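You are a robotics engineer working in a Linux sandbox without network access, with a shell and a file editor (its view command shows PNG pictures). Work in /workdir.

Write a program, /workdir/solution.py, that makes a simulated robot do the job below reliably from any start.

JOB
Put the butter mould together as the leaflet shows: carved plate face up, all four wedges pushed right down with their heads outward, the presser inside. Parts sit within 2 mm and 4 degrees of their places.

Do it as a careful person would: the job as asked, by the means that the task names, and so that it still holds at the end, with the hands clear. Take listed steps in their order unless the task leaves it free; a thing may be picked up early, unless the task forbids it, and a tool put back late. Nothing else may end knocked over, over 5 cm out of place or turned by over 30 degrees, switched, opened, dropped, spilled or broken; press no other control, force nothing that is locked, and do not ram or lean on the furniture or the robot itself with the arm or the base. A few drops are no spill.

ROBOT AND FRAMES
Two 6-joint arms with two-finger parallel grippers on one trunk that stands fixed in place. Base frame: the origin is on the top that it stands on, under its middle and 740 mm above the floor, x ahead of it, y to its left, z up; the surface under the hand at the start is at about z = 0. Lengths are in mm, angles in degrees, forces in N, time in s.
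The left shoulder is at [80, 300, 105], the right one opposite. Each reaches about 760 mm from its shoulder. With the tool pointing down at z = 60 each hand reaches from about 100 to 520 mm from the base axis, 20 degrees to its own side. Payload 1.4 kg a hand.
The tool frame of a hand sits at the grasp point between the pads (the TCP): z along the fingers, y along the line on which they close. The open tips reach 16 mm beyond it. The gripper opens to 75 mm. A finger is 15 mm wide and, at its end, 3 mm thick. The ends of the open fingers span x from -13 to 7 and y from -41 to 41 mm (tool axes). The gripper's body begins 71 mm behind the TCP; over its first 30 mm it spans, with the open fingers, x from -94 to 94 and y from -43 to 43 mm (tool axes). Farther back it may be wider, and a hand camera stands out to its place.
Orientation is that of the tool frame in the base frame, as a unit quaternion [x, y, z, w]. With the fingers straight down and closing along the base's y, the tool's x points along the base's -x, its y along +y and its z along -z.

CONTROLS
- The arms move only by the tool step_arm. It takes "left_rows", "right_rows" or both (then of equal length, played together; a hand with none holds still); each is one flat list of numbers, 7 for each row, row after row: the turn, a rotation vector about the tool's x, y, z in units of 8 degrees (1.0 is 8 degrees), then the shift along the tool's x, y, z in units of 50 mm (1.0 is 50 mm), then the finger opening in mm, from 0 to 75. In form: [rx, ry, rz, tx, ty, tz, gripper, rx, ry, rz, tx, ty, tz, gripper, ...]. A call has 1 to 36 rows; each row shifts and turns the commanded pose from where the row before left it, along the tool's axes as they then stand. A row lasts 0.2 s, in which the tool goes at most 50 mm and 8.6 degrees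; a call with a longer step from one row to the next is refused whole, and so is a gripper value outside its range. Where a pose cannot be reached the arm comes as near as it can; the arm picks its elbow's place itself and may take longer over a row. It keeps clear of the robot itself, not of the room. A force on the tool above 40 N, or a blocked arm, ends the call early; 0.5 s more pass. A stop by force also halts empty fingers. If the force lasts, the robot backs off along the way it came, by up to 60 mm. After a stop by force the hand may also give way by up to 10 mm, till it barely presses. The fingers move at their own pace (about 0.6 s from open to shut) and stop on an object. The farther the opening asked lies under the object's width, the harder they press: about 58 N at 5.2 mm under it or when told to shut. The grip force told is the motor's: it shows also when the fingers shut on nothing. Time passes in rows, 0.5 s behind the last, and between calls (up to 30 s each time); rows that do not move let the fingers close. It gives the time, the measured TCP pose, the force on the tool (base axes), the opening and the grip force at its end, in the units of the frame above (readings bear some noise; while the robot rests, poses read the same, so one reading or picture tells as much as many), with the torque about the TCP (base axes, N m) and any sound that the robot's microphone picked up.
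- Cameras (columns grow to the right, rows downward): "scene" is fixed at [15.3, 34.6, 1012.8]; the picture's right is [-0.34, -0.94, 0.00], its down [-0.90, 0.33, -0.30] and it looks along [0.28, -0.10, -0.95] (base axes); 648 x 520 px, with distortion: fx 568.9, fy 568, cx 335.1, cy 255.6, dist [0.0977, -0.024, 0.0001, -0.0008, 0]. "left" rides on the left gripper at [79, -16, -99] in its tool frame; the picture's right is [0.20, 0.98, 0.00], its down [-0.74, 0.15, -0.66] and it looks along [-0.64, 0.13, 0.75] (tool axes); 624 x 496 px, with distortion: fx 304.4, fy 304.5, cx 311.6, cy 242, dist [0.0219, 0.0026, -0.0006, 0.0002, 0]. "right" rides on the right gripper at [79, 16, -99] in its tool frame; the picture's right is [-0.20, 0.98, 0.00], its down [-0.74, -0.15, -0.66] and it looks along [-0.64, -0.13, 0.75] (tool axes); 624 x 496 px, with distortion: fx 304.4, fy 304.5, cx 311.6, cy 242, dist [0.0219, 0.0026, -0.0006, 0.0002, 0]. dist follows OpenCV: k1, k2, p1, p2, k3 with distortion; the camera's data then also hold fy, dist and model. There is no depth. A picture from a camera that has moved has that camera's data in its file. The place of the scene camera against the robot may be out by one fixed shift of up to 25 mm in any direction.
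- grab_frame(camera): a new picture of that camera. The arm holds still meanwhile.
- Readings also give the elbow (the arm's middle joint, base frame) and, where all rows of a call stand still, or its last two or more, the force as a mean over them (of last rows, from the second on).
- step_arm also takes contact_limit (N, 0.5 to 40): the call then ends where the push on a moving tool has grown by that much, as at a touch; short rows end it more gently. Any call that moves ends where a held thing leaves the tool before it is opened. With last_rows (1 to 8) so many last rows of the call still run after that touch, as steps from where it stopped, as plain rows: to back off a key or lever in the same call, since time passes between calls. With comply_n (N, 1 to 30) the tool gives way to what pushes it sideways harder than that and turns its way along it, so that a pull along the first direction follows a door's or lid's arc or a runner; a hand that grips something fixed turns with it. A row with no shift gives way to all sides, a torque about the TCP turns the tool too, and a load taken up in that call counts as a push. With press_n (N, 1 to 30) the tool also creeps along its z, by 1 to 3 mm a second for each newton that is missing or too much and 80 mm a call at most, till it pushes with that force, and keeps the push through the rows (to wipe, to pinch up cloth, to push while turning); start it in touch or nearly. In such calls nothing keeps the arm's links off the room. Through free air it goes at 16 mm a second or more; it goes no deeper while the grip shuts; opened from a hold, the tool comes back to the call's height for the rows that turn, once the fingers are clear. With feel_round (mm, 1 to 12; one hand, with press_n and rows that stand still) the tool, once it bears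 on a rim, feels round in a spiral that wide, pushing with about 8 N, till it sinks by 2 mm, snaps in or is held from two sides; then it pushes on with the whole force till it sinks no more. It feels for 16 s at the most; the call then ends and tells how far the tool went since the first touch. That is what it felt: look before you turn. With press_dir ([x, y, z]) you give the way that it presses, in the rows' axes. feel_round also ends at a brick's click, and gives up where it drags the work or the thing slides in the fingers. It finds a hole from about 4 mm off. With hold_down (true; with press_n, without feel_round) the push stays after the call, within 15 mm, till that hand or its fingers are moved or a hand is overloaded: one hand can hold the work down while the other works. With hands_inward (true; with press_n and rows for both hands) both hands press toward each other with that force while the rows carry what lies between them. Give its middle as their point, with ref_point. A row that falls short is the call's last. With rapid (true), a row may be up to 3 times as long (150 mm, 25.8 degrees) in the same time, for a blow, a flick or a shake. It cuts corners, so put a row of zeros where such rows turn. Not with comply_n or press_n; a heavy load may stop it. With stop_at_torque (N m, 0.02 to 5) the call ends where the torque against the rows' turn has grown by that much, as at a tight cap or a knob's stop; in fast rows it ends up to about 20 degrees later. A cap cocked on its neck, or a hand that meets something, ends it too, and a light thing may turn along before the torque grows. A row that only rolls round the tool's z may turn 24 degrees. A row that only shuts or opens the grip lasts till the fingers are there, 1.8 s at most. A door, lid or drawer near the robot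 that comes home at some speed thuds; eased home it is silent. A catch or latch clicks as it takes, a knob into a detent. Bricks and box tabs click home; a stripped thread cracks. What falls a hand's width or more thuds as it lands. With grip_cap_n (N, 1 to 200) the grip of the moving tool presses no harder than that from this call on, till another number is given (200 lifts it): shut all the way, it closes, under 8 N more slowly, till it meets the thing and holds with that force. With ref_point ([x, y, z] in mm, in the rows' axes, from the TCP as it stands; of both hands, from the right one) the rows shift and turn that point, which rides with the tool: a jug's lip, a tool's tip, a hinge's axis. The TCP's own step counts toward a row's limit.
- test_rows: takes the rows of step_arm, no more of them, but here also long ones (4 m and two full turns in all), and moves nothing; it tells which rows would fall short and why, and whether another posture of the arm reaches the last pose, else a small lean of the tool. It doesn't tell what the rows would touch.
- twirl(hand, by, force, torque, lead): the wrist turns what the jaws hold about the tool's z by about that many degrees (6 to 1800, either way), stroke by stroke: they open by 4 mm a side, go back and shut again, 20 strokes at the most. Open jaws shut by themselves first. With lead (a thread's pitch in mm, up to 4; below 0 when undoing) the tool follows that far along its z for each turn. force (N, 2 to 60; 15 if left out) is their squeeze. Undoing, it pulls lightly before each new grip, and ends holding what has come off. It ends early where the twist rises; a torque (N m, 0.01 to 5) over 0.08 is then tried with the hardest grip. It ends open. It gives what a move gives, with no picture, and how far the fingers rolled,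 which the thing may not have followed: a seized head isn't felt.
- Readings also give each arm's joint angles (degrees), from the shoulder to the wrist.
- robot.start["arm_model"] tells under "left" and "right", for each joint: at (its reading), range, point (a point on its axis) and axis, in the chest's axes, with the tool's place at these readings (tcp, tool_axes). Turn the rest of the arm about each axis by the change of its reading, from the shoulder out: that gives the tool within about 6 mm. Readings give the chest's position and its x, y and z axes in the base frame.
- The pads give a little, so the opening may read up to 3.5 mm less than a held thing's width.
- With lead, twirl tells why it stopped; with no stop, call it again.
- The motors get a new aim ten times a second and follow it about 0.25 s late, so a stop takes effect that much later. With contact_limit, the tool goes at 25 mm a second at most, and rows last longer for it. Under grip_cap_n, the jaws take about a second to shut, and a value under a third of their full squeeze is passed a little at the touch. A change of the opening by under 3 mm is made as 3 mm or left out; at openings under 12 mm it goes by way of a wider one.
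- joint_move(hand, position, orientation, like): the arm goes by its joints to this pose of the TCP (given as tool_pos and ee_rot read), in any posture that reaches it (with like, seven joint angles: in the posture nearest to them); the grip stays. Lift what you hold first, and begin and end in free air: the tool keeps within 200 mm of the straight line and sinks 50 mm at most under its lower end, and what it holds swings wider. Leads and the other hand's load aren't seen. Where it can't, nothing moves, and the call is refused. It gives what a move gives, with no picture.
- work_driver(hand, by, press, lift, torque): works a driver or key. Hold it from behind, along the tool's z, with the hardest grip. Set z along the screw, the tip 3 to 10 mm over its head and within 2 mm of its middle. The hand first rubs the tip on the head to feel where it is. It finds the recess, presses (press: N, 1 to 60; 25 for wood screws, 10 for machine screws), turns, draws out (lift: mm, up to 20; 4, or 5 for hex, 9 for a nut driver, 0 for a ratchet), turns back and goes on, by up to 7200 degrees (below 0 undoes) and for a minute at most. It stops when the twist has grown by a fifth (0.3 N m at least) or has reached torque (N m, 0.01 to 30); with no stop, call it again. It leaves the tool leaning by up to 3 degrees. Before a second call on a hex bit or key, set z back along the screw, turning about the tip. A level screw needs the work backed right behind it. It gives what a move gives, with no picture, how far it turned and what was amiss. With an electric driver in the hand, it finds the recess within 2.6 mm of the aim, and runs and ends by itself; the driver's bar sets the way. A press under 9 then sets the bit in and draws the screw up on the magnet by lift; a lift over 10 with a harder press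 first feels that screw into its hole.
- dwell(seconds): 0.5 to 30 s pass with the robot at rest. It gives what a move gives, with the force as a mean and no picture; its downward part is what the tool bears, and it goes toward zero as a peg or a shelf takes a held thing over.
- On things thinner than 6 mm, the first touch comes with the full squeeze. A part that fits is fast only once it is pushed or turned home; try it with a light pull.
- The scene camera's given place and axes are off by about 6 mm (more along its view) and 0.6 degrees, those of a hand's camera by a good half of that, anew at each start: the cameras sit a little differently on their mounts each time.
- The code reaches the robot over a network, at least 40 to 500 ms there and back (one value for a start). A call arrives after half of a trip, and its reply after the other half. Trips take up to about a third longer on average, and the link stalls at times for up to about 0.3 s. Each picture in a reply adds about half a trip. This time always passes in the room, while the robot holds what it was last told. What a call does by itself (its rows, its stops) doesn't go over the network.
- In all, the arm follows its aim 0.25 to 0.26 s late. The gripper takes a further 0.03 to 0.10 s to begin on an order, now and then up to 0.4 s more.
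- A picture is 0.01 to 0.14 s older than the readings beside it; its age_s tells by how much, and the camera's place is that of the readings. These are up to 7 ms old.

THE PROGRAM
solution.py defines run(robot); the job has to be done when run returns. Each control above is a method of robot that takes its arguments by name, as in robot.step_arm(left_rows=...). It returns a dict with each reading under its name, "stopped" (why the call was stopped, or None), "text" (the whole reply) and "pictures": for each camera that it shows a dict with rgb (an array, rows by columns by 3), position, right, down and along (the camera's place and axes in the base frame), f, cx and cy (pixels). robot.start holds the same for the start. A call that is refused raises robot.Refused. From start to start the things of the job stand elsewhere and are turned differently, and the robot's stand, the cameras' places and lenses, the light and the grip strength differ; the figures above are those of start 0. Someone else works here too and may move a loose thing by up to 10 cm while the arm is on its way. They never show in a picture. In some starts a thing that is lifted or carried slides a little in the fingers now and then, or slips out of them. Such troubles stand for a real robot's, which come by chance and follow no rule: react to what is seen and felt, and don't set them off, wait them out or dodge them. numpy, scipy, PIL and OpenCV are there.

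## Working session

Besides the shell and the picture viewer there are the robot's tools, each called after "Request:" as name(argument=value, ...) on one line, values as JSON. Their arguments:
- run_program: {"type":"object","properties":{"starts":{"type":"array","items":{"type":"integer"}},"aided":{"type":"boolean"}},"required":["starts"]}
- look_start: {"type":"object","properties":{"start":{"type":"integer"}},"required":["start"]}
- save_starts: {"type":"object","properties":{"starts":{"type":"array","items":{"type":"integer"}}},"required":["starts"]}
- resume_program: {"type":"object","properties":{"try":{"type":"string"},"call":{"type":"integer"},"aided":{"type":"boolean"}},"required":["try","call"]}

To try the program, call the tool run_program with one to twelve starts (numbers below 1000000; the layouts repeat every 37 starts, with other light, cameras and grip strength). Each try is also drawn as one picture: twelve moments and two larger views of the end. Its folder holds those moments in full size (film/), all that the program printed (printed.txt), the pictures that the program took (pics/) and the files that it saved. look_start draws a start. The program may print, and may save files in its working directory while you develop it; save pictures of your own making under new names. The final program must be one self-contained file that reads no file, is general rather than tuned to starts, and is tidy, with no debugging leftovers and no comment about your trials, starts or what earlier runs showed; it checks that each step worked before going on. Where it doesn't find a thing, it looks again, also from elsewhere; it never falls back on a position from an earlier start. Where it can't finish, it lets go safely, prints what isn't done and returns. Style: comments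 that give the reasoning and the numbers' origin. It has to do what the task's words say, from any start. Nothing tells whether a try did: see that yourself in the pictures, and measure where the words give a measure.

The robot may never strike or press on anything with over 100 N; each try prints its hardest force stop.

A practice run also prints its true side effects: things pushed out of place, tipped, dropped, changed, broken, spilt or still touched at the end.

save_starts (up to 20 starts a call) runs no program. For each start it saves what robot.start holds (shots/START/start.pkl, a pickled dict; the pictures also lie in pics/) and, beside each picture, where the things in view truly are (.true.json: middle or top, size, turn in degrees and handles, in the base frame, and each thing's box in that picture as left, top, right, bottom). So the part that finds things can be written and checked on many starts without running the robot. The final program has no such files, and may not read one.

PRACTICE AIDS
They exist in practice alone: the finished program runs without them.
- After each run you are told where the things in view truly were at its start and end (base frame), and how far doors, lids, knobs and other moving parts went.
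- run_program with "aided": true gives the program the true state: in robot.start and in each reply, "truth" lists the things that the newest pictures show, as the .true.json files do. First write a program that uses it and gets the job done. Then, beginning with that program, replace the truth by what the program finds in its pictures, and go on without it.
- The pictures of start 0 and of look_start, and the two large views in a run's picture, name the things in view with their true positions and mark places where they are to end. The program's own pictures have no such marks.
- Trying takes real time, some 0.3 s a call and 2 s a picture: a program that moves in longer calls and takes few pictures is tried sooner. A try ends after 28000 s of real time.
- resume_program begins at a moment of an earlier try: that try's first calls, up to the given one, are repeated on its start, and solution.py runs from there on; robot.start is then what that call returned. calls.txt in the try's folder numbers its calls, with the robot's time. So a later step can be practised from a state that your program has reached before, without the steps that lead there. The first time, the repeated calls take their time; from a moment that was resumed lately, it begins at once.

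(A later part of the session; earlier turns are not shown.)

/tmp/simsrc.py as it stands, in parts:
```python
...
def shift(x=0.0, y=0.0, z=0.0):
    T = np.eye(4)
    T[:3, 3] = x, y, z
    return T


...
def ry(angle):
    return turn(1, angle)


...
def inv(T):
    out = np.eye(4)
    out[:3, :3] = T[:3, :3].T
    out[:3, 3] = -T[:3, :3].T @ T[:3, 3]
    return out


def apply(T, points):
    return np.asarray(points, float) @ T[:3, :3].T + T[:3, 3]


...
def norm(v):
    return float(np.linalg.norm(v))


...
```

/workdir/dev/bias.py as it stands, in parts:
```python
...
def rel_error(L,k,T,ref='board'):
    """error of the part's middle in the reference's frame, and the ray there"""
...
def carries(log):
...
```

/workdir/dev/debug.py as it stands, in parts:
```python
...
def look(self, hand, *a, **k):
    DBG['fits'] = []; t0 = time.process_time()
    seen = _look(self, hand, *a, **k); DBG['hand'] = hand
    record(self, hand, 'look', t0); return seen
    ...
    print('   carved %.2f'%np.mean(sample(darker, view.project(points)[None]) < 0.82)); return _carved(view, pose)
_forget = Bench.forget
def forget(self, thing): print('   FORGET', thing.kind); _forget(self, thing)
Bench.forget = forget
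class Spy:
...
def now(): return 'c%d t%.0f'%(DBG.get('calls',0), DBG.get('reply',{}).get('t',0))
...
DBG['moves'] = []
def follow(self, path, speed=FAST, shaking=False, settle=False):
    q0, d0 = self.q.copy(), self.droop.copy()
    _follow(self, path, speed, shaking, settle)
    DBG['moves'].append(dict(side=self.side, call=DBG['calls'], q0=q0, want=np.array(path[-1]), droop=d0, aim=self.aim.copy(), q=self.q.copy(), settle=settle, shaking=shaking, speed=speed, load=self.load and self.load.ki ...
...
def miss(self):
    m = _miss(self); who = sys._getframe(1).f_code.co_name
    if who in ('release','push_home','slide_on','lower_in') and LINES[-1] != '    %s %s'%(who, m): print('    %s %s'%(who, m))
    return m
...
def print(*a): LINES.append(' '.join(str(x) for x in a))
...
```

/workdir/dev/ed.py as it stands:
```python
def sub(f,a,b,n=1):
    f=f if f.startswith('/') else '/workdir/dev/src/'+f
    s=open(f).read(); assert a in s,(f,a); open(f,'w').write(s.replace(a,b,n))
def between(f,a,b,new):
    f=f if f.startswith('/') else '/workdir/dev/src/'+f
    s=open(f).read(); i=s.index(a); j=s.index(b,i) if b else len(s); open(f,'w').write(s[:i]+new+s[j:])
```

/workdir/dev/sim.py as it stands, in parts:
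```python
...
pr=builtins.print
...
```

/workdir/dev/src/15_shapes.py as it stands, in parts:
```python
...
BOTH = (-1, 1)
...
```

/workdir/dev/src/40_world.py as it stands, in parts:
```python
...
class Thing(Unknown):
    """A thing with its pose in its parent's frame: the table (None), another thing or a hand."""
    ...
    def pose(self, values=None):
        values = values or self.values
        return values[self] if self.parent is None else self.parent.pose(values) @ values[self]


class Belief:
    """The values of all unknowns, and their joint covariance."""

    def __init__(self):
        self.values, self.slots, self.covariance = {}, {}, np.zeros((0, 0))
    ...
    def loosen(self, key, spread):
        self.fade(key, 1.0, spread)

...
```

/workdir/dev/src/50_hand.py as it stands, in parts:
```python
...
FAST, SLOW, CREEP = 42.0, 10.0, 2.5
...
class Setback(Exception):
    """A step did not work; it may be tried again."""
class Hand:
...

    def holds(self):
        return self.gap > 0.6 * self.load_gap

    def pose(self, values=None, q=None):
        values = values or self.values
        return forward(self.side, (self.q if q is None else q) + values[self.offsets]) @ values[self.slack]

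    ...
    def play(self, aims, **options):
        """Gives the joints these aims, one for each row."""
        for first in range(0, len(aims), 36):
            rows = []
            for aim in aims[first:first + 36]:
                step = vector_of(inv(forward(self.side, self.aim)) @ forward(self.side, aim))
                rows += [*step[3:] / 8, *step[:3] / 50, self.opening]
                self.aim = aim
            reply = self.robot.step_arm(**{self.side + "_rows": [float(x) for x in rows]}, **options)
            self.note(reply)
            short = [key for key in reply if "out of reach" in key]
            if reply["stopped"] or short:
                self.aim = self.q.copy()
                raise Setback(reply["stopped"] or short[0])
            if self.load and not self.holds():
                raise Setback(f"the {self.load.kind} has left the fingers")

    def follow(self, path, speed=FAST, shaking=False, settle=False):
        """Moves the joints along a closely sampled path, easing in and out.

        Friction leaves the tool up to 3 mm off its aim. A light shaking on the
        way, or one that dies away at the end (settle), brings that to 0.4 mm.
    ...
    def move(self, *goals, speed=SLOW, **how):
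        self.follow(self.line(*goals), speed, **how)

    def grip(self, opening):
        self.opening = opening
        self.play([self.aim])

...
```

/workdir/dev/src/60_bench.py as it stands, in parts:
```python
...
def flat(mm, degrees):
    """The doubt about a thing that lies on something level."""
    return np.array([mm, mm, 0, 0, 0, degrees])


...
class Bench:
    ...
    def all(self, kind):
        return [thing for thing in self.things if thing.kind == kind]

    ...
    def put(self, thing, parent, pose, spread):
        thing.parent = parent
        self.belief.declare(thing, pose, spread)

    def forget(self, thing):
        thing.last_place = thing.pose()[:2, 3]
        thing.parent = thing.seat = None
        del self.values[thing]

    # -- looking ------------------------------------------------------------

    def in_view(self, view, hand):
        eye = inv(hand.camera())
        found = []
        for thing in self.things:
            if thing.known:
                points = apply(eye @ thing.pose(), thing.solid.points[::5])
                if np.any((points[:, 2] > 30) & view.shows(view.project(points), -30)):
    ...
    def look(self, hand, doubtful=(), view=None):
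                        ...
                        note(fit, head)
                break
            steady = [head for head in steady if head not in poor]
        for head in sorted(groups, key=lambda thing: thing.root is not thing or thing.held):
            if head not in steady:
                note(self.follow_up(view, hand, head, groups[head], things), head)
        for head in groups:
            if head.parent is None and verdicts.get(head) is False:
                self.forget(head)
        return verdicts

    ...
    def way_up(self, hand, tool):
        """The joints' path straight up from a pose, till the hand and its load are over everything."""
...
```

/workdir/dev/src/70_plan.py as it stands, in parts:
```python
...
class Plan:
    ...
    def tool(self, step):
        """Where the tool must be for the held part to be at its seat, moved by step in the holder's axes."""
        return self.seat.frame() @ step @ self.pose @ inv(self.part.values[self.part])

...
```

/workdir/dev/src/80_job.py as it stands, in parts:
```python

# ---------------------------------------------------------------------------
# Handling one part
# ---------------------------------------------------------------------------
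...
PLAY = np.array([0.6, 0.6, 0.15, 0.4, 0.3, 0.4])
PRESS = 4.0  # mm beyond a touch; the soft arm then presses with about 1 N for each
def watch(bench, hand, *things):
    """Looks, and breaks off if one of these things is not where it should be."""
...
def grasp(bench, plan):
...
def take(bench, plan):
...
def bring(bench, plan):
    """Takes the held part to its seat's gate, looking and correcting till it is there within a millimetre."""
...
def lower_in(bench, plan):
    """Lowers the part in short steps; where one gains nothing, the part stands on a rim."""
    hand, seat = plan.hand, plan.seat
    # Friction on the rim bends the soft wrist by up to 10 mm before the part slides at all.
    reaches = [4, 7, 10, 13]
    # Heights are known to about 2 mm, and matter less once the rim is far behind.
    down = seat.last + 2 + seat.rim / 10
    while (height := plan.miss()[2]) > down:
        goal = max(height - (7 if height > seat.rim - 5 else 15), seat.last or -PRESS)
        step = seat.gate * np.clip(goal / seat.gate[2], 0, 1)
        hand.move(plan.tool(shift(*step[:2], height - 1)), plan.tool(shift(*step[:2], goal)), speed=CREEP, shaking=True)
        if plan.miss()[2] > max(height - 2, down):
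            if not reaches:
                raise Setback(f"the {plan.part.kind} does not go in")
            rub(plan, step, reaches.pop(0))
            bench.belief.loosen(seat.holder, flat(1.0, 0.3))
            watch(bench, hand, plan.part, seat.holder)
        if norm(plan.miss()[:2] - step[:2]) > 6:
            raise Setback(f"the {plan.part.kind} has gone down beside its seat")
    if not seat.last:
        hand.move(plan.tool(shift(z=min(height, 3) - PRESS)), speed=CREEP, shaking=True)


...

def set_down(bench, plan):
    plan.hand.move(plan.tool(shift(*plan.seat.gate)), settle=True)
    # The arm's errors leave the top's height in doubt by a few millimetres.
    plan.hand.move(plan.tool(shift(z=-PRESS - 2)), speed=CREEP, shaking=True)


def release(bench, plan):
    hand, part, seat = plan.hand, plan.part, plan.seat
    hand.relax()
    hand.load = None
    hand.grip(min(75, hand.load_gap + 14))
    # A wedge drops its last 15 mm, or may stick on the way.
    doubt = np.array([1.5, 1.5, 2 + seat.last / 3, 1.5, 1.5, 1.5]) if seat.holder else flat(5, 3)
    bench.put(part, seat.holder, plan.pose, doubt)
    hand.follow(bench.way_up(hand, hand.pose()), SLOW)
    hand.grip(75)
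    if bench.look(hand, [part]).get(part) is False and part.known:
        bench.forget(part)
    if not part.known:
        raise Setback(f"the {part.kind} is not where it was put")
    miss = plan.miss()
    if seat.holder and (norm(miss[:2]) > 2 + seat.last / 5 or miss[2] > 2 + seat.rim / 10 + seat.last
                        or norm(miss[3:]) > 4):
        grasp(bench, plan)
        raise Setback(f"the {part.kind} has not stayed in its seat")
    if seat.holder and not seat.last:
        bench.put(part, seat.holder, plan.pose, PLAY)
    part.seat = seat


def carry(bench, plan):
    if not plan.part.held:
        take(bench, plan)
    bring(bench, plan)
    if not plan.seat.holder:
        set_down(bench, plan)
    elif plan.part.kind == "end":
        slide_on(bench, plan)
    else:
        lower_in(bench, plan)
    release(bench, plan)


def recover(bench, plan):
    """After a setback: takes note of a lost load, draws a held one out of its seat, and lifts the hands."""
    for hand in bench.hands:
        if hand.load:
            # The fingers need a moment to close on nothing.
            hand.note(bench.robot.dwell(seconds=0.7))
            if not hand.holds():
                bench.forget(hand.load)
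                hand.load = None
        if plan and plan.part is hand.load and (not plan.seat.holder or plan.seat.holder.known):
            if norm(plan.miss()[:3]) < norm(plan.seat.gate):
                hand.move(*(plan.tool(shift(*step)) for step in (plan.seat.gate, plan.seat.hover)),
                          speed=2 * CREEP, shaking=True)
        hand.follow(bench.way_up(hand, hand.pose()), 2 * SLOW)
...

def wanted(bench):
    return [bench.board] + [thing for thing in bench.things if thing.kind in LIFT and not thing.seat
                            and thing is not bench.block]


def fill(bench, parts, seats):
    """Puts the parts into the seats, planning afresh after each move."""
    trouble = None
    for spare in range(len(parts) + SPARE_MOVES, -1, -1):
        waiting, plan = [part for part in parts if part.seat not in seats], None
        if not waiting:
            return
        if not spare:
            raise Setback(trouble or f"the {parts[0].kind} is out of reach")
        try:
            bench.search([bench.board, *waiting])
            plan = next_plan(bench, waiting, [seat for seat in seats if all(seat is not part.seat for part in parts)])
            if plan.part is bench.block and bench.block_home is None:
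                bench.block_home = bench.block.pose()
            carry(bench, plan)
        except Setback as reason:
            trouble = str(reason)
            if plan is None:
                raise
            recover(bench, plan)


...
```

View /workdir/v/m.jpg

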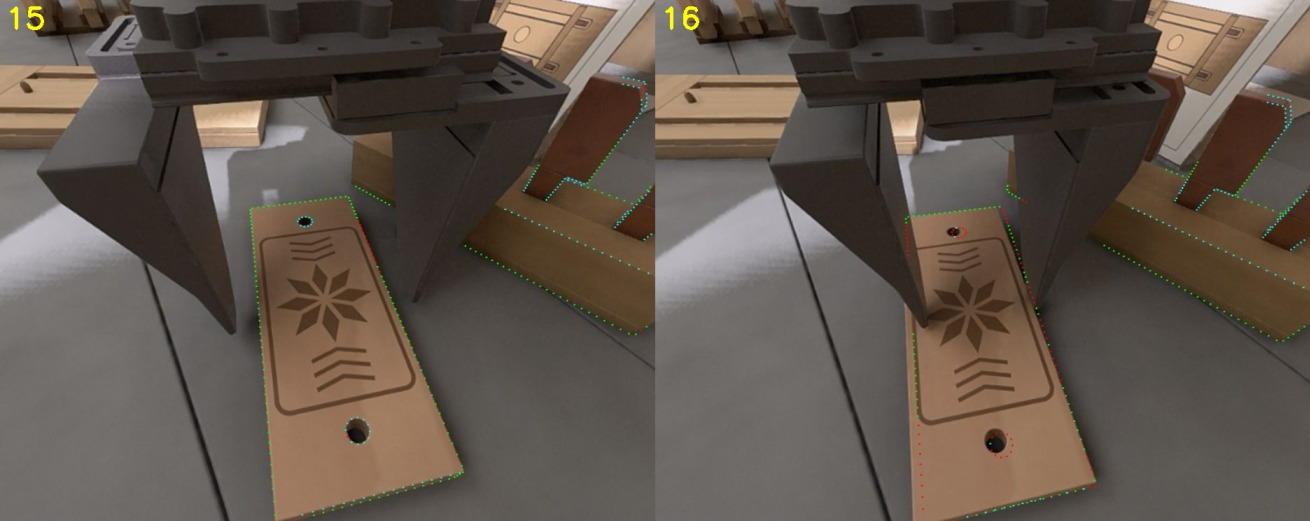

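```bash
cd /workdir; for s in 2 5 9 10; do echo == $s; grep -E "PLAN|release|rub|push_home" runs/016_start$s/debug.txt | awk '/PLAN/{k=$4} /release/{print k, $0} /^rub/{print}' | cut -c1-80; done; cat > dev/fin.py <<'E'
import sys,pickle,glob,numpy as np
np.set_printoptions(suppress=True,precision=1,linewidth=200)
for d in sorted(glob.glob('/workdir/runs/'+sys.argv[1])):
    L=pickle.load(open(d+'/log.pkl','rb')); T=L[-1]['truth']
    if not T: continue
    B=[t for t in T if 'board' in t['name']][0]; a=np.radians(B['yaw']); R=np.array([[np.cos(a),-np.sin(a),0],[np.sin(a),np.cos(a),0],[0,0,1]])
    print(d[-12:],' '.join('%s%s'%(t['name'].split()[-1][:3],((np.array(t['centre'])-[*B['centre'][:2],0])@R).round(1).tolist()) for t in T if t['name'].split()[-1] in('plate','side','end','wedge','presser')))
E
python3 dev/fin.py "016_*"
```

```text
== 2
plate     release [-0.16 -0.11 -0.23 -0.2  -0.31  0.24]
side     release [ 0.46 -0.   -0.04  0.35 -0.18  0.08]
side     release [-0.56  0.24  0.42  0.07  0.15 -0.05]
end     release [ 0.01 -0.01  0.25 -0.39  0.2  -0.01]
end     release [-0.19 -0.    0.7  -0.01  0.3   0.09]
wedge     release [ 0.06 -0.03 -0.68  0.14 -0.87 -0.09]
wedge     release [ 0.06  0.31  0.27  0.26 -0.18  0.27]
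wedge     release [ 0.06  0.11 -0.43 -0.02  0.39 -0.03]
wedge     release [-0.06 -0.09 -0.53 -0.23  0.3   0.26]
presser     release [-0.57  0.73  2.82  0.2   0.23 -0.12]
== 5
plate     release [-0.61  0.24  0.03 -0.12  0.24  0.14]
side     release [ 0.7  -0.05 -0.52  0.21 -0.26 -0.  ]
side     release [ 0.37 -0.87 -0.6  -0.9  -0.54  0.14]
end     release [-0.09  0.25  0.49  0.11  0.1  -0.05]
end     release [-0.22  0.83  1.03  0.3  -0.04 -0.17]
wedge     release [-0.03 -0.17 -0.94  0.07  0.37  0.42]
wedge     release [-0.03  0.07 -0.34  0.03 -0.47  0.43]
wedge     release [ 0.04 -0.4  -1.02  0.3   0.15  0.29]
wedge     release [-0.15 -0.28  0.06 -0.35 -0.55 -0.87]
presser     release [-0.73 -0.7   2.26 -0.06 -0.07  0.08]
== 9
plate     release [-0.15  0.16 -0.35 -0.01  0.09  0.08]
side     release [ 0.57  0.49  0.21  0.55 -0.01 -0.03]
side     release [ 0.12 -0.03 -0.08  0.23 -0.07 -0.06]
end     release [-0.78 -0.43  0.54  0.25  0.09  0.05]
end     release [ 0.26  0.01 -0.08  0.04  0.09 -0.  ]
wedge     release [-0.05  0.06 -0.78  0.06 -0.11 -0.35]
wedge     release [ 0.23 -0.44  0.04 -0.03  0.19  0.11]
wedge     release [-0.01 -0.29 -0.96  0.46 -0.42 -0.25]
block     release [1.51 1.44 0.   0.   0.   0.36]
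wedge     release [-0.26 -0.55  0.11  0.08  0.31  0.36]
presser     release [ 0.34  0.28  2.68  0.32 -0.31  0.01]
block     release [ 0.55  1.01  0.    0.    0.   -0.03]
== 10
plate     release [ 0.07  0.36 -0.3  -0.09  0.14  0.4 ]
side     release [-0.62 -0.16 -0.23 -0.21  0.27 -0.06]
side     release [ 0.48  0.15  0.28  0.14 -0.12  0.29]
end     release [-0.18  0.22  0.72  0.3   0.21  0.4 ]
end     release [ 0.06  0.5   0.18  0.22 -0.01  0.2 ]
wedge     release [-0.5  -0.54  0.16 -0.32  0.77  0.23]
wedge     release [-0.09 -0.34 -0.76 -0.12  0.88  0.29]
wedge     release [ 0.02  0.18 -0.77  0.27 -0.5   0.28]
wedge     release [-0.07  0.15 -0.3  -0.25 -0.64 -0.01]
presser     release [-0.31 -0.56  2.1   0.09 -0.01 -0.15]
/016_start10 pla[0.9, 0.4, 22.0] sid[1.3, -35.8, 46.0] end[79.2, 0.5, 54.0] wed[-94.1, -37.2, 57.0] wed[-93.9, 35.7, 57.0] sid[0.6, 36.7, 46.0] end[-77.0, -0.6, 54.0] wed[95.9, 38.1, 57.0] wed[96.1, -35.7, 57.0] pre[0.5, 1.3, 69.0]
s/016_start2 pla[0.0, 0.0, 22.0] sid[0.5, 35.9, 46.0] end[78.6, 0.4, 54.0] wed[95.5, 36.6, 57.0] wed[95.6, -35.9, 57.0] sid[0.6, -36.7, 46.0] end[-76.5, -0.9, 54.0] wed[-94.3, -37.4, 57.0] wed[-94.6, 36.1, 57.0] pre[2.4, -1.5, 69.0]
s/016_start3 pla[0.0, 0.0, 22.0] sid[0.4, 36.7, 46.0] end[160.9, 254.7, 46.0] wed[99.2, -348.2, 43.0] wed[70.8, -373.4, 43.0] sid[-30.6, 168.9, 158.0] end[33.6, 186.2, 227.0] wed[42.4, -398.6, 43.0] wed[14.9, -424.3, 43.0] pre[-148.8, -455.7, 42.0]
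s/016_start4 pla[172.9, -212.9, 6.0] sid[-174.1, 272.8, 43.0] end[-79.7, 317.1, 46.0] wed[232.7, -114.5, 43.0] wed[258.5, -142.5, 43.0] sid[-127.2, 295.4, 43.0] end[-33.7, 339.2, 46.0] wed[284.3, -170.5, 43.0] wed[310.1, -198.5, 43.0] pre[230.5, -368.4, 42.0]
s/016_start5 pla[1.0, 0.1, 22.0] sid[-0.1, 36.3, 46.0] end[77.6, 0.8, 54.0] wed[94.8, -35.1, 57.0] wed[94.7, 37.5, 57.0] sid[0.1, -36.3, 46.0] end[-77.8, 0.2, 54.0] wed[-94.8, -36.6, 57.0] wed[-95.0, 36.1, 57.0] pre[0.9, 1.1, 69.0]
s/016_start9 pla[-0.9, 0.4, 22.0] sid[-0.1, -36.7, 46.0] end[-78.3, -0.8, 54.0] wed[94.5, 36.3, 57.0] wed[-96.1, 35.7, 57.0] sid[-1.3, 36.2, 46.0] end[76.9, 0.3, 54.0] wed[94.7, -36.2, 57.0] wed[-95.3, -38.1, 57.0] pre[0.9, -0.4, 69.0]
```

```bash
cd /workdir; grep -A14 "PLAN.*presser" runs/016_start2/debug.txt | cut -c1-150; tail -8 runs/016_start2/debug.txt | cut -c1-200; cat dev/sim.py
```

```text
PLAN c307 t599 presser right lean 40 width 28 from [ 236.78 -333.4     0.  ] to board [ 0.  0. 27.] cost 5.3
  look 112 r call 310 (0.2s) boa 90/0.99 sid 48/0.79 sid 38/0.61 end 40/0.97 end 113/0.94 wed 8/0.75 wed 5/0.80 wed 47/0.87 wed 49/0.86 pre 71/0.83 bl
  look 113 r call 312 (0.3s) boa 84/1.00 sid 32/0.72 sid 41/0.83 end 30/1.00 end 109/0.94 wed 5/1.00 wed 7/0.71 wed 46/0.93 wed 29/0.79 pre 136/0.92 b
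  look 114 r call 314 (0.3s) boa 80/0.95 sid 18/0.72 sid 32/0.66 end 21/1.00 end 98/0.90 wed 5/1.00 wed 46/0.98 wed 16/0.94 pre 177/0.95 blo 55/0.91
  grasped gap 25.9 err [ 0.93  0.    0.1  -0.    0.02 -0.  ]
  look 115 r call 318 (0.4s) boa 81/0.95 sid 32/0.75 sid 31/0.68 end 25/1.00 end 105/0.96 wed 8/0.88 wed 5/1.00 wed 46/0.91 wed 34/0.79 blo 63/0.97 | 
  lifted c318 t621 err [ 1.76 -0.19 -0.37  0.23 -0.38  0.39]
  look 116 r call 320 (0.5s) boa 29/1.00 pla 44/0.77 sid 78/0.90 sid 79/0.89 end 132/0.88 end 13/0.85 wed 25/0.92 wed 14/1.00 rac 435/0.86 | pre 169/0
  sized up c320 t628 111
  look 117 r call 322 (0.3s) pla 3/1.00 sid 43/0.98 end 48/0.83 wed 25/0.84 rac 602/0.86 | pre 170/0.92
  look 118 r call 324 (0.3s) boa 2/1.00 pla 3/0.33 sid 55/1.00 end 60/0.85 wed 27/0.70 rac 574/0.85 | pre 169/0.95
  look 119 r call 326 (0.2s) boa 1/1.00 pla 3/1.00 sid 55/1.00 end 60/0.85 wed 28/0.61 rac 587/0.85 | pre 169/0.95
  look 120 r call 328 (0.4s) boa 2/1.00 pla 3/0.67 sid 53/1.00 end 63/0.78 wed 24/0.71 rac 581/0.84 | pre 169/0.95
  look 121 r call 330 (0.3s) boa 1/1.00 pla 3/1.00 sid 52/1.00 end 59/0.88 wed 27/0.85 rac 574/0.85 | pre 169/0.93
  brought c330 t647 [ 0.52  1.26  2.03  0.13 -0.02  0.07] inhand [ 2.02 -0.12 -0.82  0.42 -0.43  0.46]
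    lower_in [ 0.4   0.   40.47 -0.01 -0.27  0.23]
    lower_in [-0.05 -0.56 25.51  0.04  0.01  0.04]
    lower_in [ 0.49  0.1  12.57 -0.08 -0.09 -0.  ]
    lower_in [-1.23 -0.84  3.47  0.02  0.6   0.21]
  down c337 t661 [-1.25 -0.75  3.37  0.02  0.6   0.21] [ 0.1 -0.2  1. ]
  look 122 r call 342 (0.4s) boa 2/1.00 sid 49/0.84 sid 73/0.95 end 118/0.96 wed 23/1.00 wed 24/0.92 rac 554/0.83 | pre 72/0.89 | REJ pre 73/0.88
    release [-0.57  0.73  2.82  0.2   0.23 -0.12]
END c343 t672 real 707
"""Loads src (+debug helpers) and sets up a bench from a saved layout, no robot."""
import sys,pickle,glob,numpy as np
g={}
src=''.join(open(f).read()+'\n' for f in sorted(glob.glob('/workdir/dev/src/*.py')))
if 'def run(' not in src: src+='def run(robot): pass\n'
open('/tmp/simsrc.py','w').write(src+open('/workdir/dev/debug.py').read())
exec(compile(open('/tmp/simsrc.py').read(),'/tmp/simsrc.py','exec'),globals())
LAY=pickle.load(open('/workdir/dev/layouts.pkl','rb'))
class Still:
    def __init__(s,S): s.start=pickle.load(open(f'/workdir/shots/{S}/start.pkl','rb'))
def bench_for(S):
    b=Bench(Still(S)); truth_survey(b,LAY[S%37]); return b
import builtins, os
pr=builtins.print
def load_run(d):
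    """[(log entry, View)] of a run, one for each picture."""
    log=pickle.load(open(d+'/log.pkl','rb')); files=[f for f in sorted(glob.glob(d+'/pics/*.png')) if not os.path.basename(f).startswith('000') and 'scene' not in f]
    out=[];calls=[]
    for L in log:
        key=(L['side'],tuple(L['pic']['position']))
        if not calls or calls[-1]!=(key,L['call']): calls.append((key,L['call']))
        L['file']=files[len(calls)-1] if len(calls)<=len(files) else None
    return log
def view_of(L): return View(dict(L['pic'],rgb=cv2.imread(L['file'])[:,:,::-1]))
```

```bash
cd /workdir; python3 - <<'E'
import cv2,numpy as np
a=cv2.imread('runs/016_start2/look114.jpg'); b=cv2.imread('runs/016_start2/look122.jpg'); c=cv2.imread('runs/016_start2/look115.jpg')
cv2.imwrite('v/m.jpg',np.hstack([cv2.resize(x[150:650,220:720],None,fx=1.3,fy=1.3) for x in (a,c,b)]))
E
```

```text
(no output)
```

View /workdir/v/m.jpg

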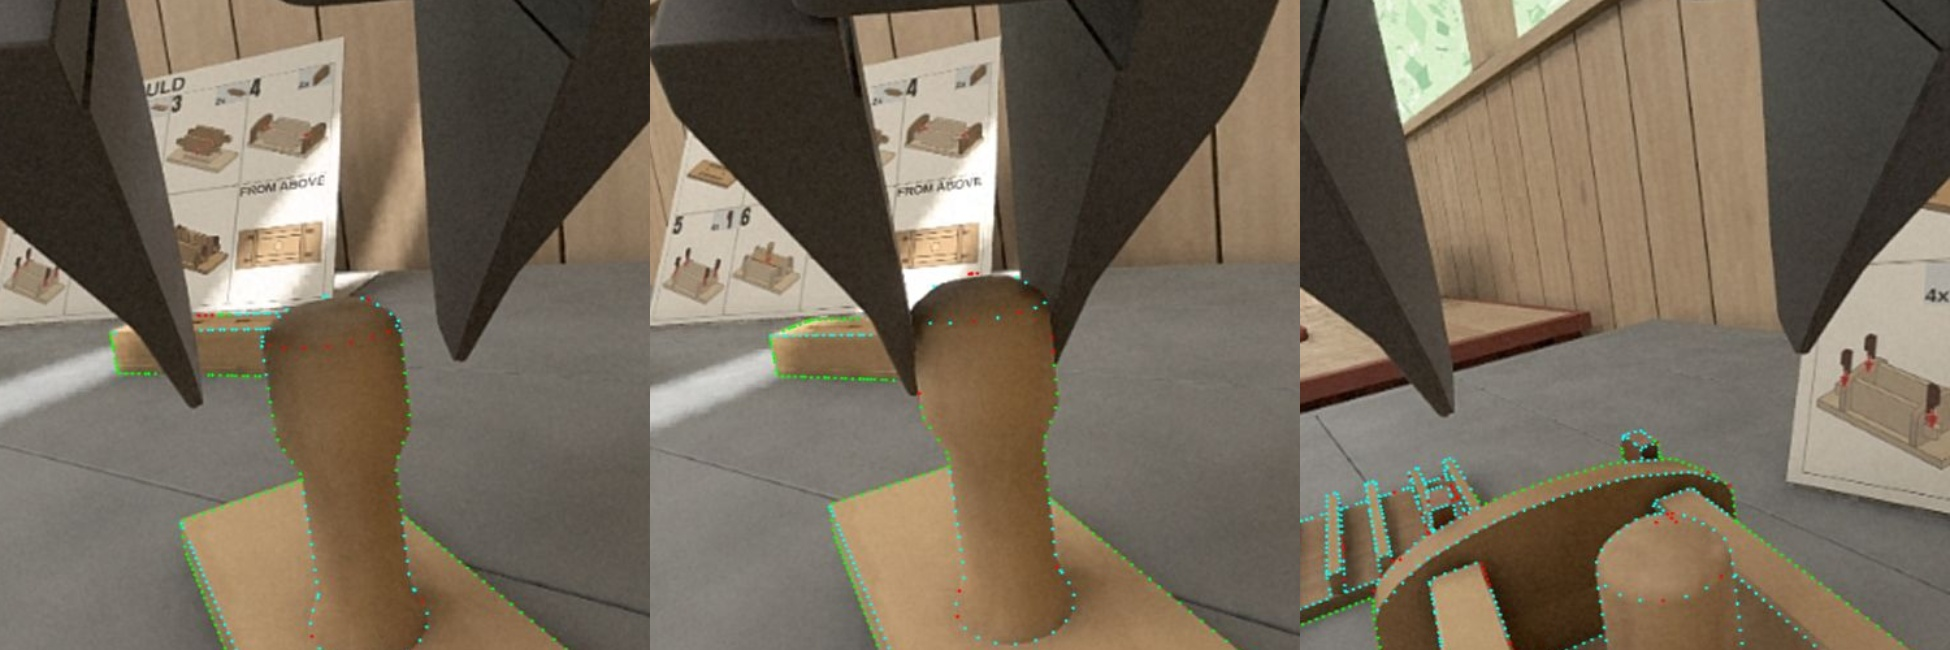

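```bash
cd /workdir; python3 - <<'E'
import sys; sys.path.insert(0,'dev')
from bias import *
for s in (2,5,9,10):
    log=pickle.load(open('runs/016_start%d/log.pkl'%s,'rb'))
    c=[c for c in carries(log) if c[0][1]=='presser'][0]
    n0=c[0][0]['n']; n1=c[-1][0]['n']
    for L in log[n0-1:n1+2]:
        T=[T for k,T,h in L['things'] if k=='presser'][0]
        t=[t for t in L['truth'] if 'presser' in t['name']][0]
        r=rel_error(L,'presser',T)
        pr(s,L['n'],'z est %.1f true %.0f'%(apply(T,(0,0,42))[2],t['centre'][2]),'rel',r[0].round(1),'ray',r[1].round(1), 'dist %.0f'%norm(apply(T,(0,0,42))-L['camera'][:3,3]))
E
```

```text
2 114 z est 42.0 true 42 rel [ 0.3 -3.   0. ] ray [-0.6  0.6 -0.5] dist 132
2 115 z est 54.8 true 54 rel [ 1.2 -3.3  0.8] ray [-0.7  0.6 -0.5] dist 130
2 116 z est 157.1 true 154 rel [ 1.8 -1.2  3.1] ray [-0.8  0.3 -0.5] dist 130
2 117 z est 155.7 true 153 rel [1.1 0.2 2.7] ray [-0.8  0.3 -0.4] dist 130
2 118 z est 140.2 true 137 rel [ 2.  -0.   3.2] ray [-0.8  0.3 -0.5] dist 129
2 119 z est 138.9 true 136 rel [1.9 0.  2.9] ray [-0.8  0.3 -0.4] dist 129
2 120 z est 136.3 true 133 rel [ 2.  -0.3  3.3] ray [-0.8  0.4 -0.4] dist 129
2 121 z est 140.0 true 137 rel [1.7 0.4 3. ] ray [-0.8  0.3 -0.4] dist 129
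2 122 z est 71.8 true 69 rel [ 2.  -1.   2.8] ray [-0.7  0.3 -0.7] dist 155
5 119 z est 42.0 true 42 rel [-1.5 -1.7  0. ] ray [ 0.  -0.7 -0.7] dist 154
5 120 z est 50.9 true 50 rel [-0.7 -1.4  0.9] ray [ 0.1 -0.7 -0.7] dist 150
5 121 z est 159.8 true 158 rel [0.4 0.8 1.8] ray [ 0.6 -0.4 -0.7] dist 150
5 122 z est 156.0 true 154 rel [-0.3  0.2  2. ] ray [ 0.6 -0.4 -0.7] dist 150
5 123 z est 141.2 true 139 rel [-0.3  0.3  2.2] ray [ 0.6 -0.4 -0.7] dist 150
5 124 z est 138.2 true 136 rel [-0.4  0.4  2.2] ray [ 0.6 -0.4 -0.7] dist 150
5 125 z est 71.3 true 69 rel [0.1 0.5 2.3] ray [ 0.5 -0.3 -0.8] dist 186
9 123 z est 42.0 true 42 rel [-2.3 -2.2  0. ] ray [ 0.8 -0.4 -0.5] dist 137
9 124 z est 52.8 true 52 rel [-2.2 -2.4  0.8] ray [ 0.7 -0.4 -0.5] dist 135
9 125 z est 152.3 true 149 rel [ 0.2 -0.3  3.3] ray [ 0.8  0.3 -0.5] dist 135
9 126 z est 155.7 true 152 rel [-0.5  0.1  3.7] ray [ 0.8  0.3 -0.5] dist 135
9 127 z est 140.8 true 137 rel [-1.1 -0.   3.8] ray [ 0.8  0.3 -0.5] dist 135
9 128 z est 137.9 true 134 rel [-1.3  0.9  3.9] ray [ 0.8  0.3 -0.5] dist 135
9 129 z est 138.6 true 135 rel [-0.2  0.3  3.6] ray [ 0.8  0.3 -0.5] dist 135
9 130 z est 71.7 true 69 rel [-0.8  0.5  2.7] ray [ 0.6  0.3 -0.7] dist 165
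10 107 z est 42.0 true 42 rel [-1.8  3.8  0. ] ray [ 0.7 -0.6 -0.4] dist 142
10 108 z est 48.2 true 47 rel [-2.7  3.3  1.2] ray [ 0.7 -0.6 -0.4] dist 139
10 109 z est 149.4 true 147 rel [-0.7  1.   2.4] ray [ 0.9 -0.1 -0.4] dist 139
10 110 z est 152.9 true 150 rel [-0.   0.8  2.9] ray [ 0.9 -0.1 -0.3] dist 139
10 111 z est 143.9 true 142 rel [0.2 0.5 1.9] ray [ 0.9 -0.1 -0.3] dist 139
10 112 z est 132.9 true 130 rel [-0.1  0.3  2.9] ray [ 0.9 -0.1 -0.3] dist 139
10 113 z est 136.6 true 134 rel [-0.  -0.1  2.6] ray [ 0.9 -0.1 -0.3] dist 139
10 114 z est 139.7 true 137 rel [-0.3  0.7  2.7] ray [ 0.9 -0.1 -0.3] dist 139
10 115 z est 71.1 true 69 rel [0.2 0.7 2.1] ray [ 0.7 -0.1 -0.7] dist 169
```

```bash
cd /workdir/dev; cat ed.py; python3 - <<'E'
from ed import *
sub('src/40_world.py','''        return values[self] if self.parent is None else self.parent.pose(values) @ values[self]
''','''        return values[self] if self.parent is None else self.parent.pose(values) @ values[self]

    def forget(self):
        self.last_place = self.pose()[:2, 3]
        self.parent = self.seat = None
        del self.values[self]
''')
between('src/60_bench.py','    def forget(self, thing):','    # -- looking','')
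sub('src/60_bench.py','self.forget(head)','head.forget()')
sub('src/50_hand.py','''    def holds(self):
        return self.gap > 0.6 * self.load_gap

''','')
between('src/50_hand.py','            if reply["stopped"] or short:','    def follow(','''            if reply["stopped"] or short:
                self.aim = self.q.copy()
            if self.load and self.gap < 0.6 * self.load_gap:
                part, self.load = self.load, None
                part.forget()
                raise Setback(f"the {part.kind} has slipped out of the fingers")
            if reply["stopped"] or short:
                raise Setback(reply["stopped"] or short[0])

''')
between('src/80_job.py','    if not seat.last:\n        hand.move(plan.tool(shift(z=min(height, 3)','def set_down','''    if plan.part.kind == "presser":
        centre_by_feel(plan)
    if not seat.last:
        hand.move(plan.tool(shift(z=min(height, 3) - PRESS)), speed=CREEP, shaking=True)


def centre_by_feel(plan):
    """Finds the middle of the mould from two opposite corners; the presser has 3 mm of play and is half hidden."""
    height, corners = plan.miss()[2] + 3, []
    for sign in BOTH:
        plan.hand.move(plan.tool(shift(7 * sign, 5 * sign, height)), speed=CREEP, settle=False, shaking=True)
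        corners.append(plan.miss()[:2])
    plan.pose = shift(*np.mean(corners, 0)) @ plan.pose
    plan.hand.move(plan.tool(shift(z=height)), settle=True)


def slide_on(bench, plan):
    """Slides an end over both tenons, and then up to the sides' shoulders."""
    hand, out, centre = plan.hand, np.sign(plan.pose[0, 3]), shift(*plan.pose[:3, 3])

    def push(*steps, pitch=0.0, **how):
        hand.move(*(plan.tool(shift(*step) @ centre @ ry(-pitch) @ inv(centre)) for step in steps), **how)
        # The board is loose, and the sides rock in their grooves at a touch.
        bench.belief.loosen(bench.board, flat(2.0, 0.7))
        for side in bench.all("side"):
            bench.belief.loosen(side, np.array([0.3, 0.1, 0.2, 2.5, 0.3, 0.1]))
        watch(bench, hand, plan.part, bench.board)
        return plan.miss()

    # The mortises fit from the board's height to 1.2 mm over it, and a touch tells that height best.
    miss = push((plan.miss()[0], 0, -PRESS), speed=CREEP, shaking=True)
    level, lag, pitch = miss[2] + 0.6, np.zeros(3), 0.0
    hand.move(plan.tool(shift(miss[0], 0, level)), settle=True)
    # The tenons' tips meet the end at 40 mm, and at 24 they are through.
    for x in (24, 24, -3, -3, -3, -3):
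        if x == 24 and out * miss[0] < 33:
            continue
        goal = np.array([out * x, 0, level])
        miss = push(np.array([miss[0] - out, 0, level]) - lag, goal - lag, pitch=pitch, speed=CREEP, shaking=True)
        if out * miss[0] < 0.8:
            return
        if out * miss[0] > 36 and lag.any():
            raise Setback("the end does not find the tenons")
        # Friction holds the end back and bends the wrist; the next push makes up for both.
        lag += np.clip(0.6 * (miss[:3] - goal), (-5, -1.5, 0), (5, 1.5, 0))
        pitch = np.clip(pitch + 0.8 * miss[4], -4, 4)


''')
between('src/80_job.py','    if bench.look(hand, [part]).get(part) is False and part.known:','# ---------------------------------------------------------------------------\n# The job','''    if bench.look(hand, [part]).get(part) is False and part.known:
        part.forget()
    if not part.known:
        raise Setback(f"the {part.kind} is not where it was put")
    miss = plan.miss()
    if seat.holder and (norm(miss[:2]) > 2 + seat.last / 5 or miss[2] > 2 + seat.rim / 10 + seat.last
                        or norm(miss[3:]) > 4):
        return False
    if seat.holder and not seat.last:
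        bench.put(part, seat.holder, plan.pose, PLAY)
    part.seat = seat
    return True


def carry(bench, plan):
    if not plan.part.held:
        take(bench, plan)
    bring(bench, plan)
    insert = set_down if not plan.seat.holder else slide_on if plan.part.kind == "end" else lower_in
    for _ in range(3):
        insert(bench, plan)
        if release(bench, plan):
            return
        grasp(bench, plan)
    raise Setback(f"the {plan.part.kind} does not stay in its seat")


def recover(bench, plan):
    """After a setback: draws a held part out of its seat, and lifts the hands."""
    for hand in bench.hands:
        for _ in range(4):
            try:
                if hand.load:
                    hand.grip(0)   # shows whether the fingers still hold anything
                if plan and plan.part is hand.load and (not plan.seat.holder or plan.seat.holder.known) \\
                        and norm(plan.miss()[:3]) < norm(plan.seat.gate):
                    hand.move(*(plan.tool(shift(*step)) for step in (plan.seat.gate, plan.seat.hover)),
                              speed=2 * CREEP, shaking=True)
                hand.follow(bench.way_up(hand, hand.pose()), 2 * SLOW)
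                break
            except Setback:
                continue


''')
between('src/80_job.py','def wanted(bench):','def fill(','')
sub('debug.py','''_forget = Bench.forget
def forget(self, thing): print('   FORGET', thing.kind); _forget(self, thing)
Bench.forget = forget''','''_forget = Thing.forget
def forget(thing): print('FORGET', now(), thing.kind, thing.pose()[:3,3]); _forget(thing)
Thing.forget = forget''')
sub('debug.py',"'slide_on','lower_in') and","'slide_on','lower_in','push','centre_by_feel') and")
E
grep -n "centre_by_feel" -A10 src/80_job.py | sed -n 1,5p; python3 build.py debug; timeout 500 python3 dry.py 2 | tail -3
```

```text
def sub(f,a,b,n=1):
    f=f if f.startswith('/') else '/workdir/dev/src/'+f
    s=open(f).read(); assert a in s,(f,a); open(f,'w').write(s.replace(a,b,n))
def between(f,a,b,new):
    f=f if f.startswith('/') else '/workdir/dev/src/'+f
    s=open(f).read(); i=s.index(a); j=s.index(b,i) if b else len(s); open(f,'w').write(s[:i]+new+s[j:])
END c204 t316 real 5
t 315.79999999999063Traceback (most recent call last):
  File "<stdin>", line 2, in <module>
  File "/workdir/dev/ed.py", line 3, in sub
    s=open(f).read(); assert a in s,(f,a); open(f,'w').write(s.replace(a,b,n))
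      ~~~~^^^
FileNotFoundError: [Errno 2] No such file or directory: '/workdir/dev/src/src/40_world.py'
```

```bash
cd /workdir/dev; cat > ed.py <<'E'
def P(f): return f if f.startswith('/') else '/workdir/dev/'+f if f.startswith('src/') or f=='debug.py' else '/workdir/dev/src/'+f
def sub(f,a,b,n=1):
    f=P(f); s=open(f).read()
    if a not in s: print('NOT FOUND',f,a[:70]); return
    open(f,'w').write(s.replace(a,b,n))
def between(f,a,b,new):
    f=P(f); s=open(f).read()
    if a not in s or (b and b not in s[s.index(a):]): print('NOT FOUND',f,a[:60],'...',b); open('/tmp/unapplied.txt','a').write(new); return
    i=s.index(a); j=s.index(b,i) if b else len(s); open(f,'w').write(s[:i]+new+s[j:])
E
python3 - <<'E'
from ed import *
sub('src/40_world.py','''        return values[self] if self.parent is None else self.parent.pose(values) @ values[self]
''','''        return values[self] if self.parent is None else self.parent.pose(values) @ values[self]

    def forget(self):
        self.last_place = self.pose()[:2, 3]
        self.parent = self.seat = None
        del self.values[self]
''')
between('src/60_bench.py','    def forget(self, thing):','    # -- looking','')
sub('src/60_bench.py','self.forget(head)','head.forget()')
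sub('src/50_hand.py','''    def holds(self):
        return self.gap > 0.6 * self.load_gap

''','')
between('src/50_hand.py','            if reply["stopped"] or short:','    def follow(','''            if reply["stopped"] or short:
                self.aim = self.q.copy()
            if self.load and self.gap < 0.6 * self.load_gap:
                part, self.load = self.load, None
                part.forget()
                raise Setback(f"the {part.kind} has slipped out of the fingers")
            if reply["stopped"] or short:
                raise Setback(reply["stopped"] or short[0])

''')
between('src/80_job.py','    if not seat.last:\n        hand.move(plan.tool(shift(z=min(height, 3)','def set_down','''    middle = feel_for_middle(plan, height + 3) if plan.part.kind == "presser" else (0, 0)
    if not seat.last:
        hand.move(plan.tool(shift(*middle, min(height, 3) - PRESS)), speed=CREEP, shaking=True)


def feel_for_middle(plan, height):
    """Centres the presser between two opposite corners of the mould; it has 3 mm of play and is half hidden."""
    corners = []
    for sign in BOTH:
        plan.hand.move(plan.tool(shift(7 * sign, 5 * sign, height)), speed=CREEP, shaking=True)
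        corners.append(plan.miss()[:2])
    middle = np.mean(corners, 0)
    plan.hand.move(plan.tool(shift(*middle, height)), settle=True)
    return middle


def slide_on(bench, plan):
    """Slides an end over both tenons, and then up to the sides' shoulders."""
    hand, out, centre = plan.hand, np.sign(plan.pose[0, 3]), shift(*plan.pose[:3, 3])

    def push(*steps, pitch=0.0):
        hand.move(*(plan.tool(shift(*step) @ centre @ ry(-pitch) @ inv(centre)) for step in steps),
                  speed=CREEP, shaking=True)
        # The board is loose, and the sides rock in their grooves at a touch.
        bench.belief.loosen(bench.board, flat(2.0, 0.7))
        for side in bench.all("side"):
            bench.belief.loosen(side, np.array([0.3, 0.1, 0.2, 2.5, 0.3, 0.1]))
        watch(bench, hand, plan.part, bench.board)
        return plan.miss()

    # The mortises fit from the board's height to 1.2 mm over it, and a touch tells that height best.
    miss = push((plan.miss()[0], 0, -PRESS))
    level, lag, pitch = miss[2] + 0.6, np.zeros(3), 0.0
    hand.move(plan.tool(shift(miss[0], 0, level)), settle=True)
    # The tenons' tips meet the end at 40 mm, and at 24 they are through.
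    for x in (24, 24, -3, -3, -3, -3):
        if x == 24 and out * miss[0] < 33:
            continue
        goal = np.array([out * x, 0, level])
        miss = push(np.array([miss[0] - out, 0, level]) - lag, goal - lag, pitch=pitch)
        if out * miss[0] < 0.8:
            return
        if out * miss[0] > 36 and lag.any():
            raise Setback("the end does not find the tenons")
        # Friction holds the end back and bends the wrist; the next push makes up for both.
        lag += np.clip(0.6 * (miss[:3] - goal), (-5, -1.5, 0), (5, 1.5, 0))
        pitch = np.clip(pitch + 0.8 * miss[4], -4, 4)


''')
between('src/80_job.py','    if bench.look(hand, [part]).get(part) is False and part.known:','# ---------------------------------------------------------------------------\n# The job','''    if bench.look(hand, [part]).get(part) is False and part.known:
        part.forget()
    if not part.known:
        raise Setback(f"the {part.kind} is not where it was put")
    miss = plan.miss()
    if seat.holder and (norm(miss[:2]) > 2 + seat.last / 5 or miss[2] > 2 + seat.rim / 10 + seat.last
                        or norm(miss[3:]) > 4):
        return False
    if seat.holder and not seat.last:
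        bench.put(part, seat.holder, plan.pose, PLAY)
    part.seat = seat
    return True


def carry(bench, plan):
    if not plan.part.held:
        take(bench, plan)
    bring(bench, plan)
    insert = set_down if not plan.seat.holder else slide_on if plan.part.kind == "end" else lower_in
    for _ in range(3):
        insert(bench, plan)
        if release(bench, plan):
            return
        grasp(bench, plan)
    raise Setback(f"the {plan.part.kind} does not stay in its seat")


def recover(bench, plan):
    """After a setback: draws a held part out of its seat, and lifts the hands."""
    for hand in bench.hands:
        for _ in range(4):
            try:
                if hand.load:
                    hand.grip(0)   # shows whether the fingers still hold anything
                if plan and plan.part is hand.load and (not plan.seat.holder or plan.seat.holder.known) \\
                        and norm(plan.miss()[:3]) < norm(plan.seat.gate):
                    hand.move(*(plan.tool(shift(*step)) for step in (plan.seat.gate, plan.seat.hover)),
                              speed=2 * CREEP, shaking=True)
                hand.follow(bench.way_up(hand, hand.pose()), 2 * SLOW)
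                break
            except Setback:
                continue


''')
between('src/80_job.py','def wanted(bench):','def fill(','')
sub('debug.py','''_forget = Bench.forget
def forget(self, thing): print('   FORGET', thing.kind); _forget(self, thing)
Bench.forget = forget''','''_forget = Thing.forget
def forget(thing): print('FORGET', now(), thing.kind, thing.pose()[:3,3]); _forget(thing)
Thing.forget = forget''')
sub('debug.py',"'slide_on','lower_in') and","'slide_on','lower_in','push','feel_for_middle') and")
E
python3 build.py debug; timeout 500 python3 dry.py 2 | tail -3
```

```text
END c211 t325 real 4
t 324.7999999999901
```

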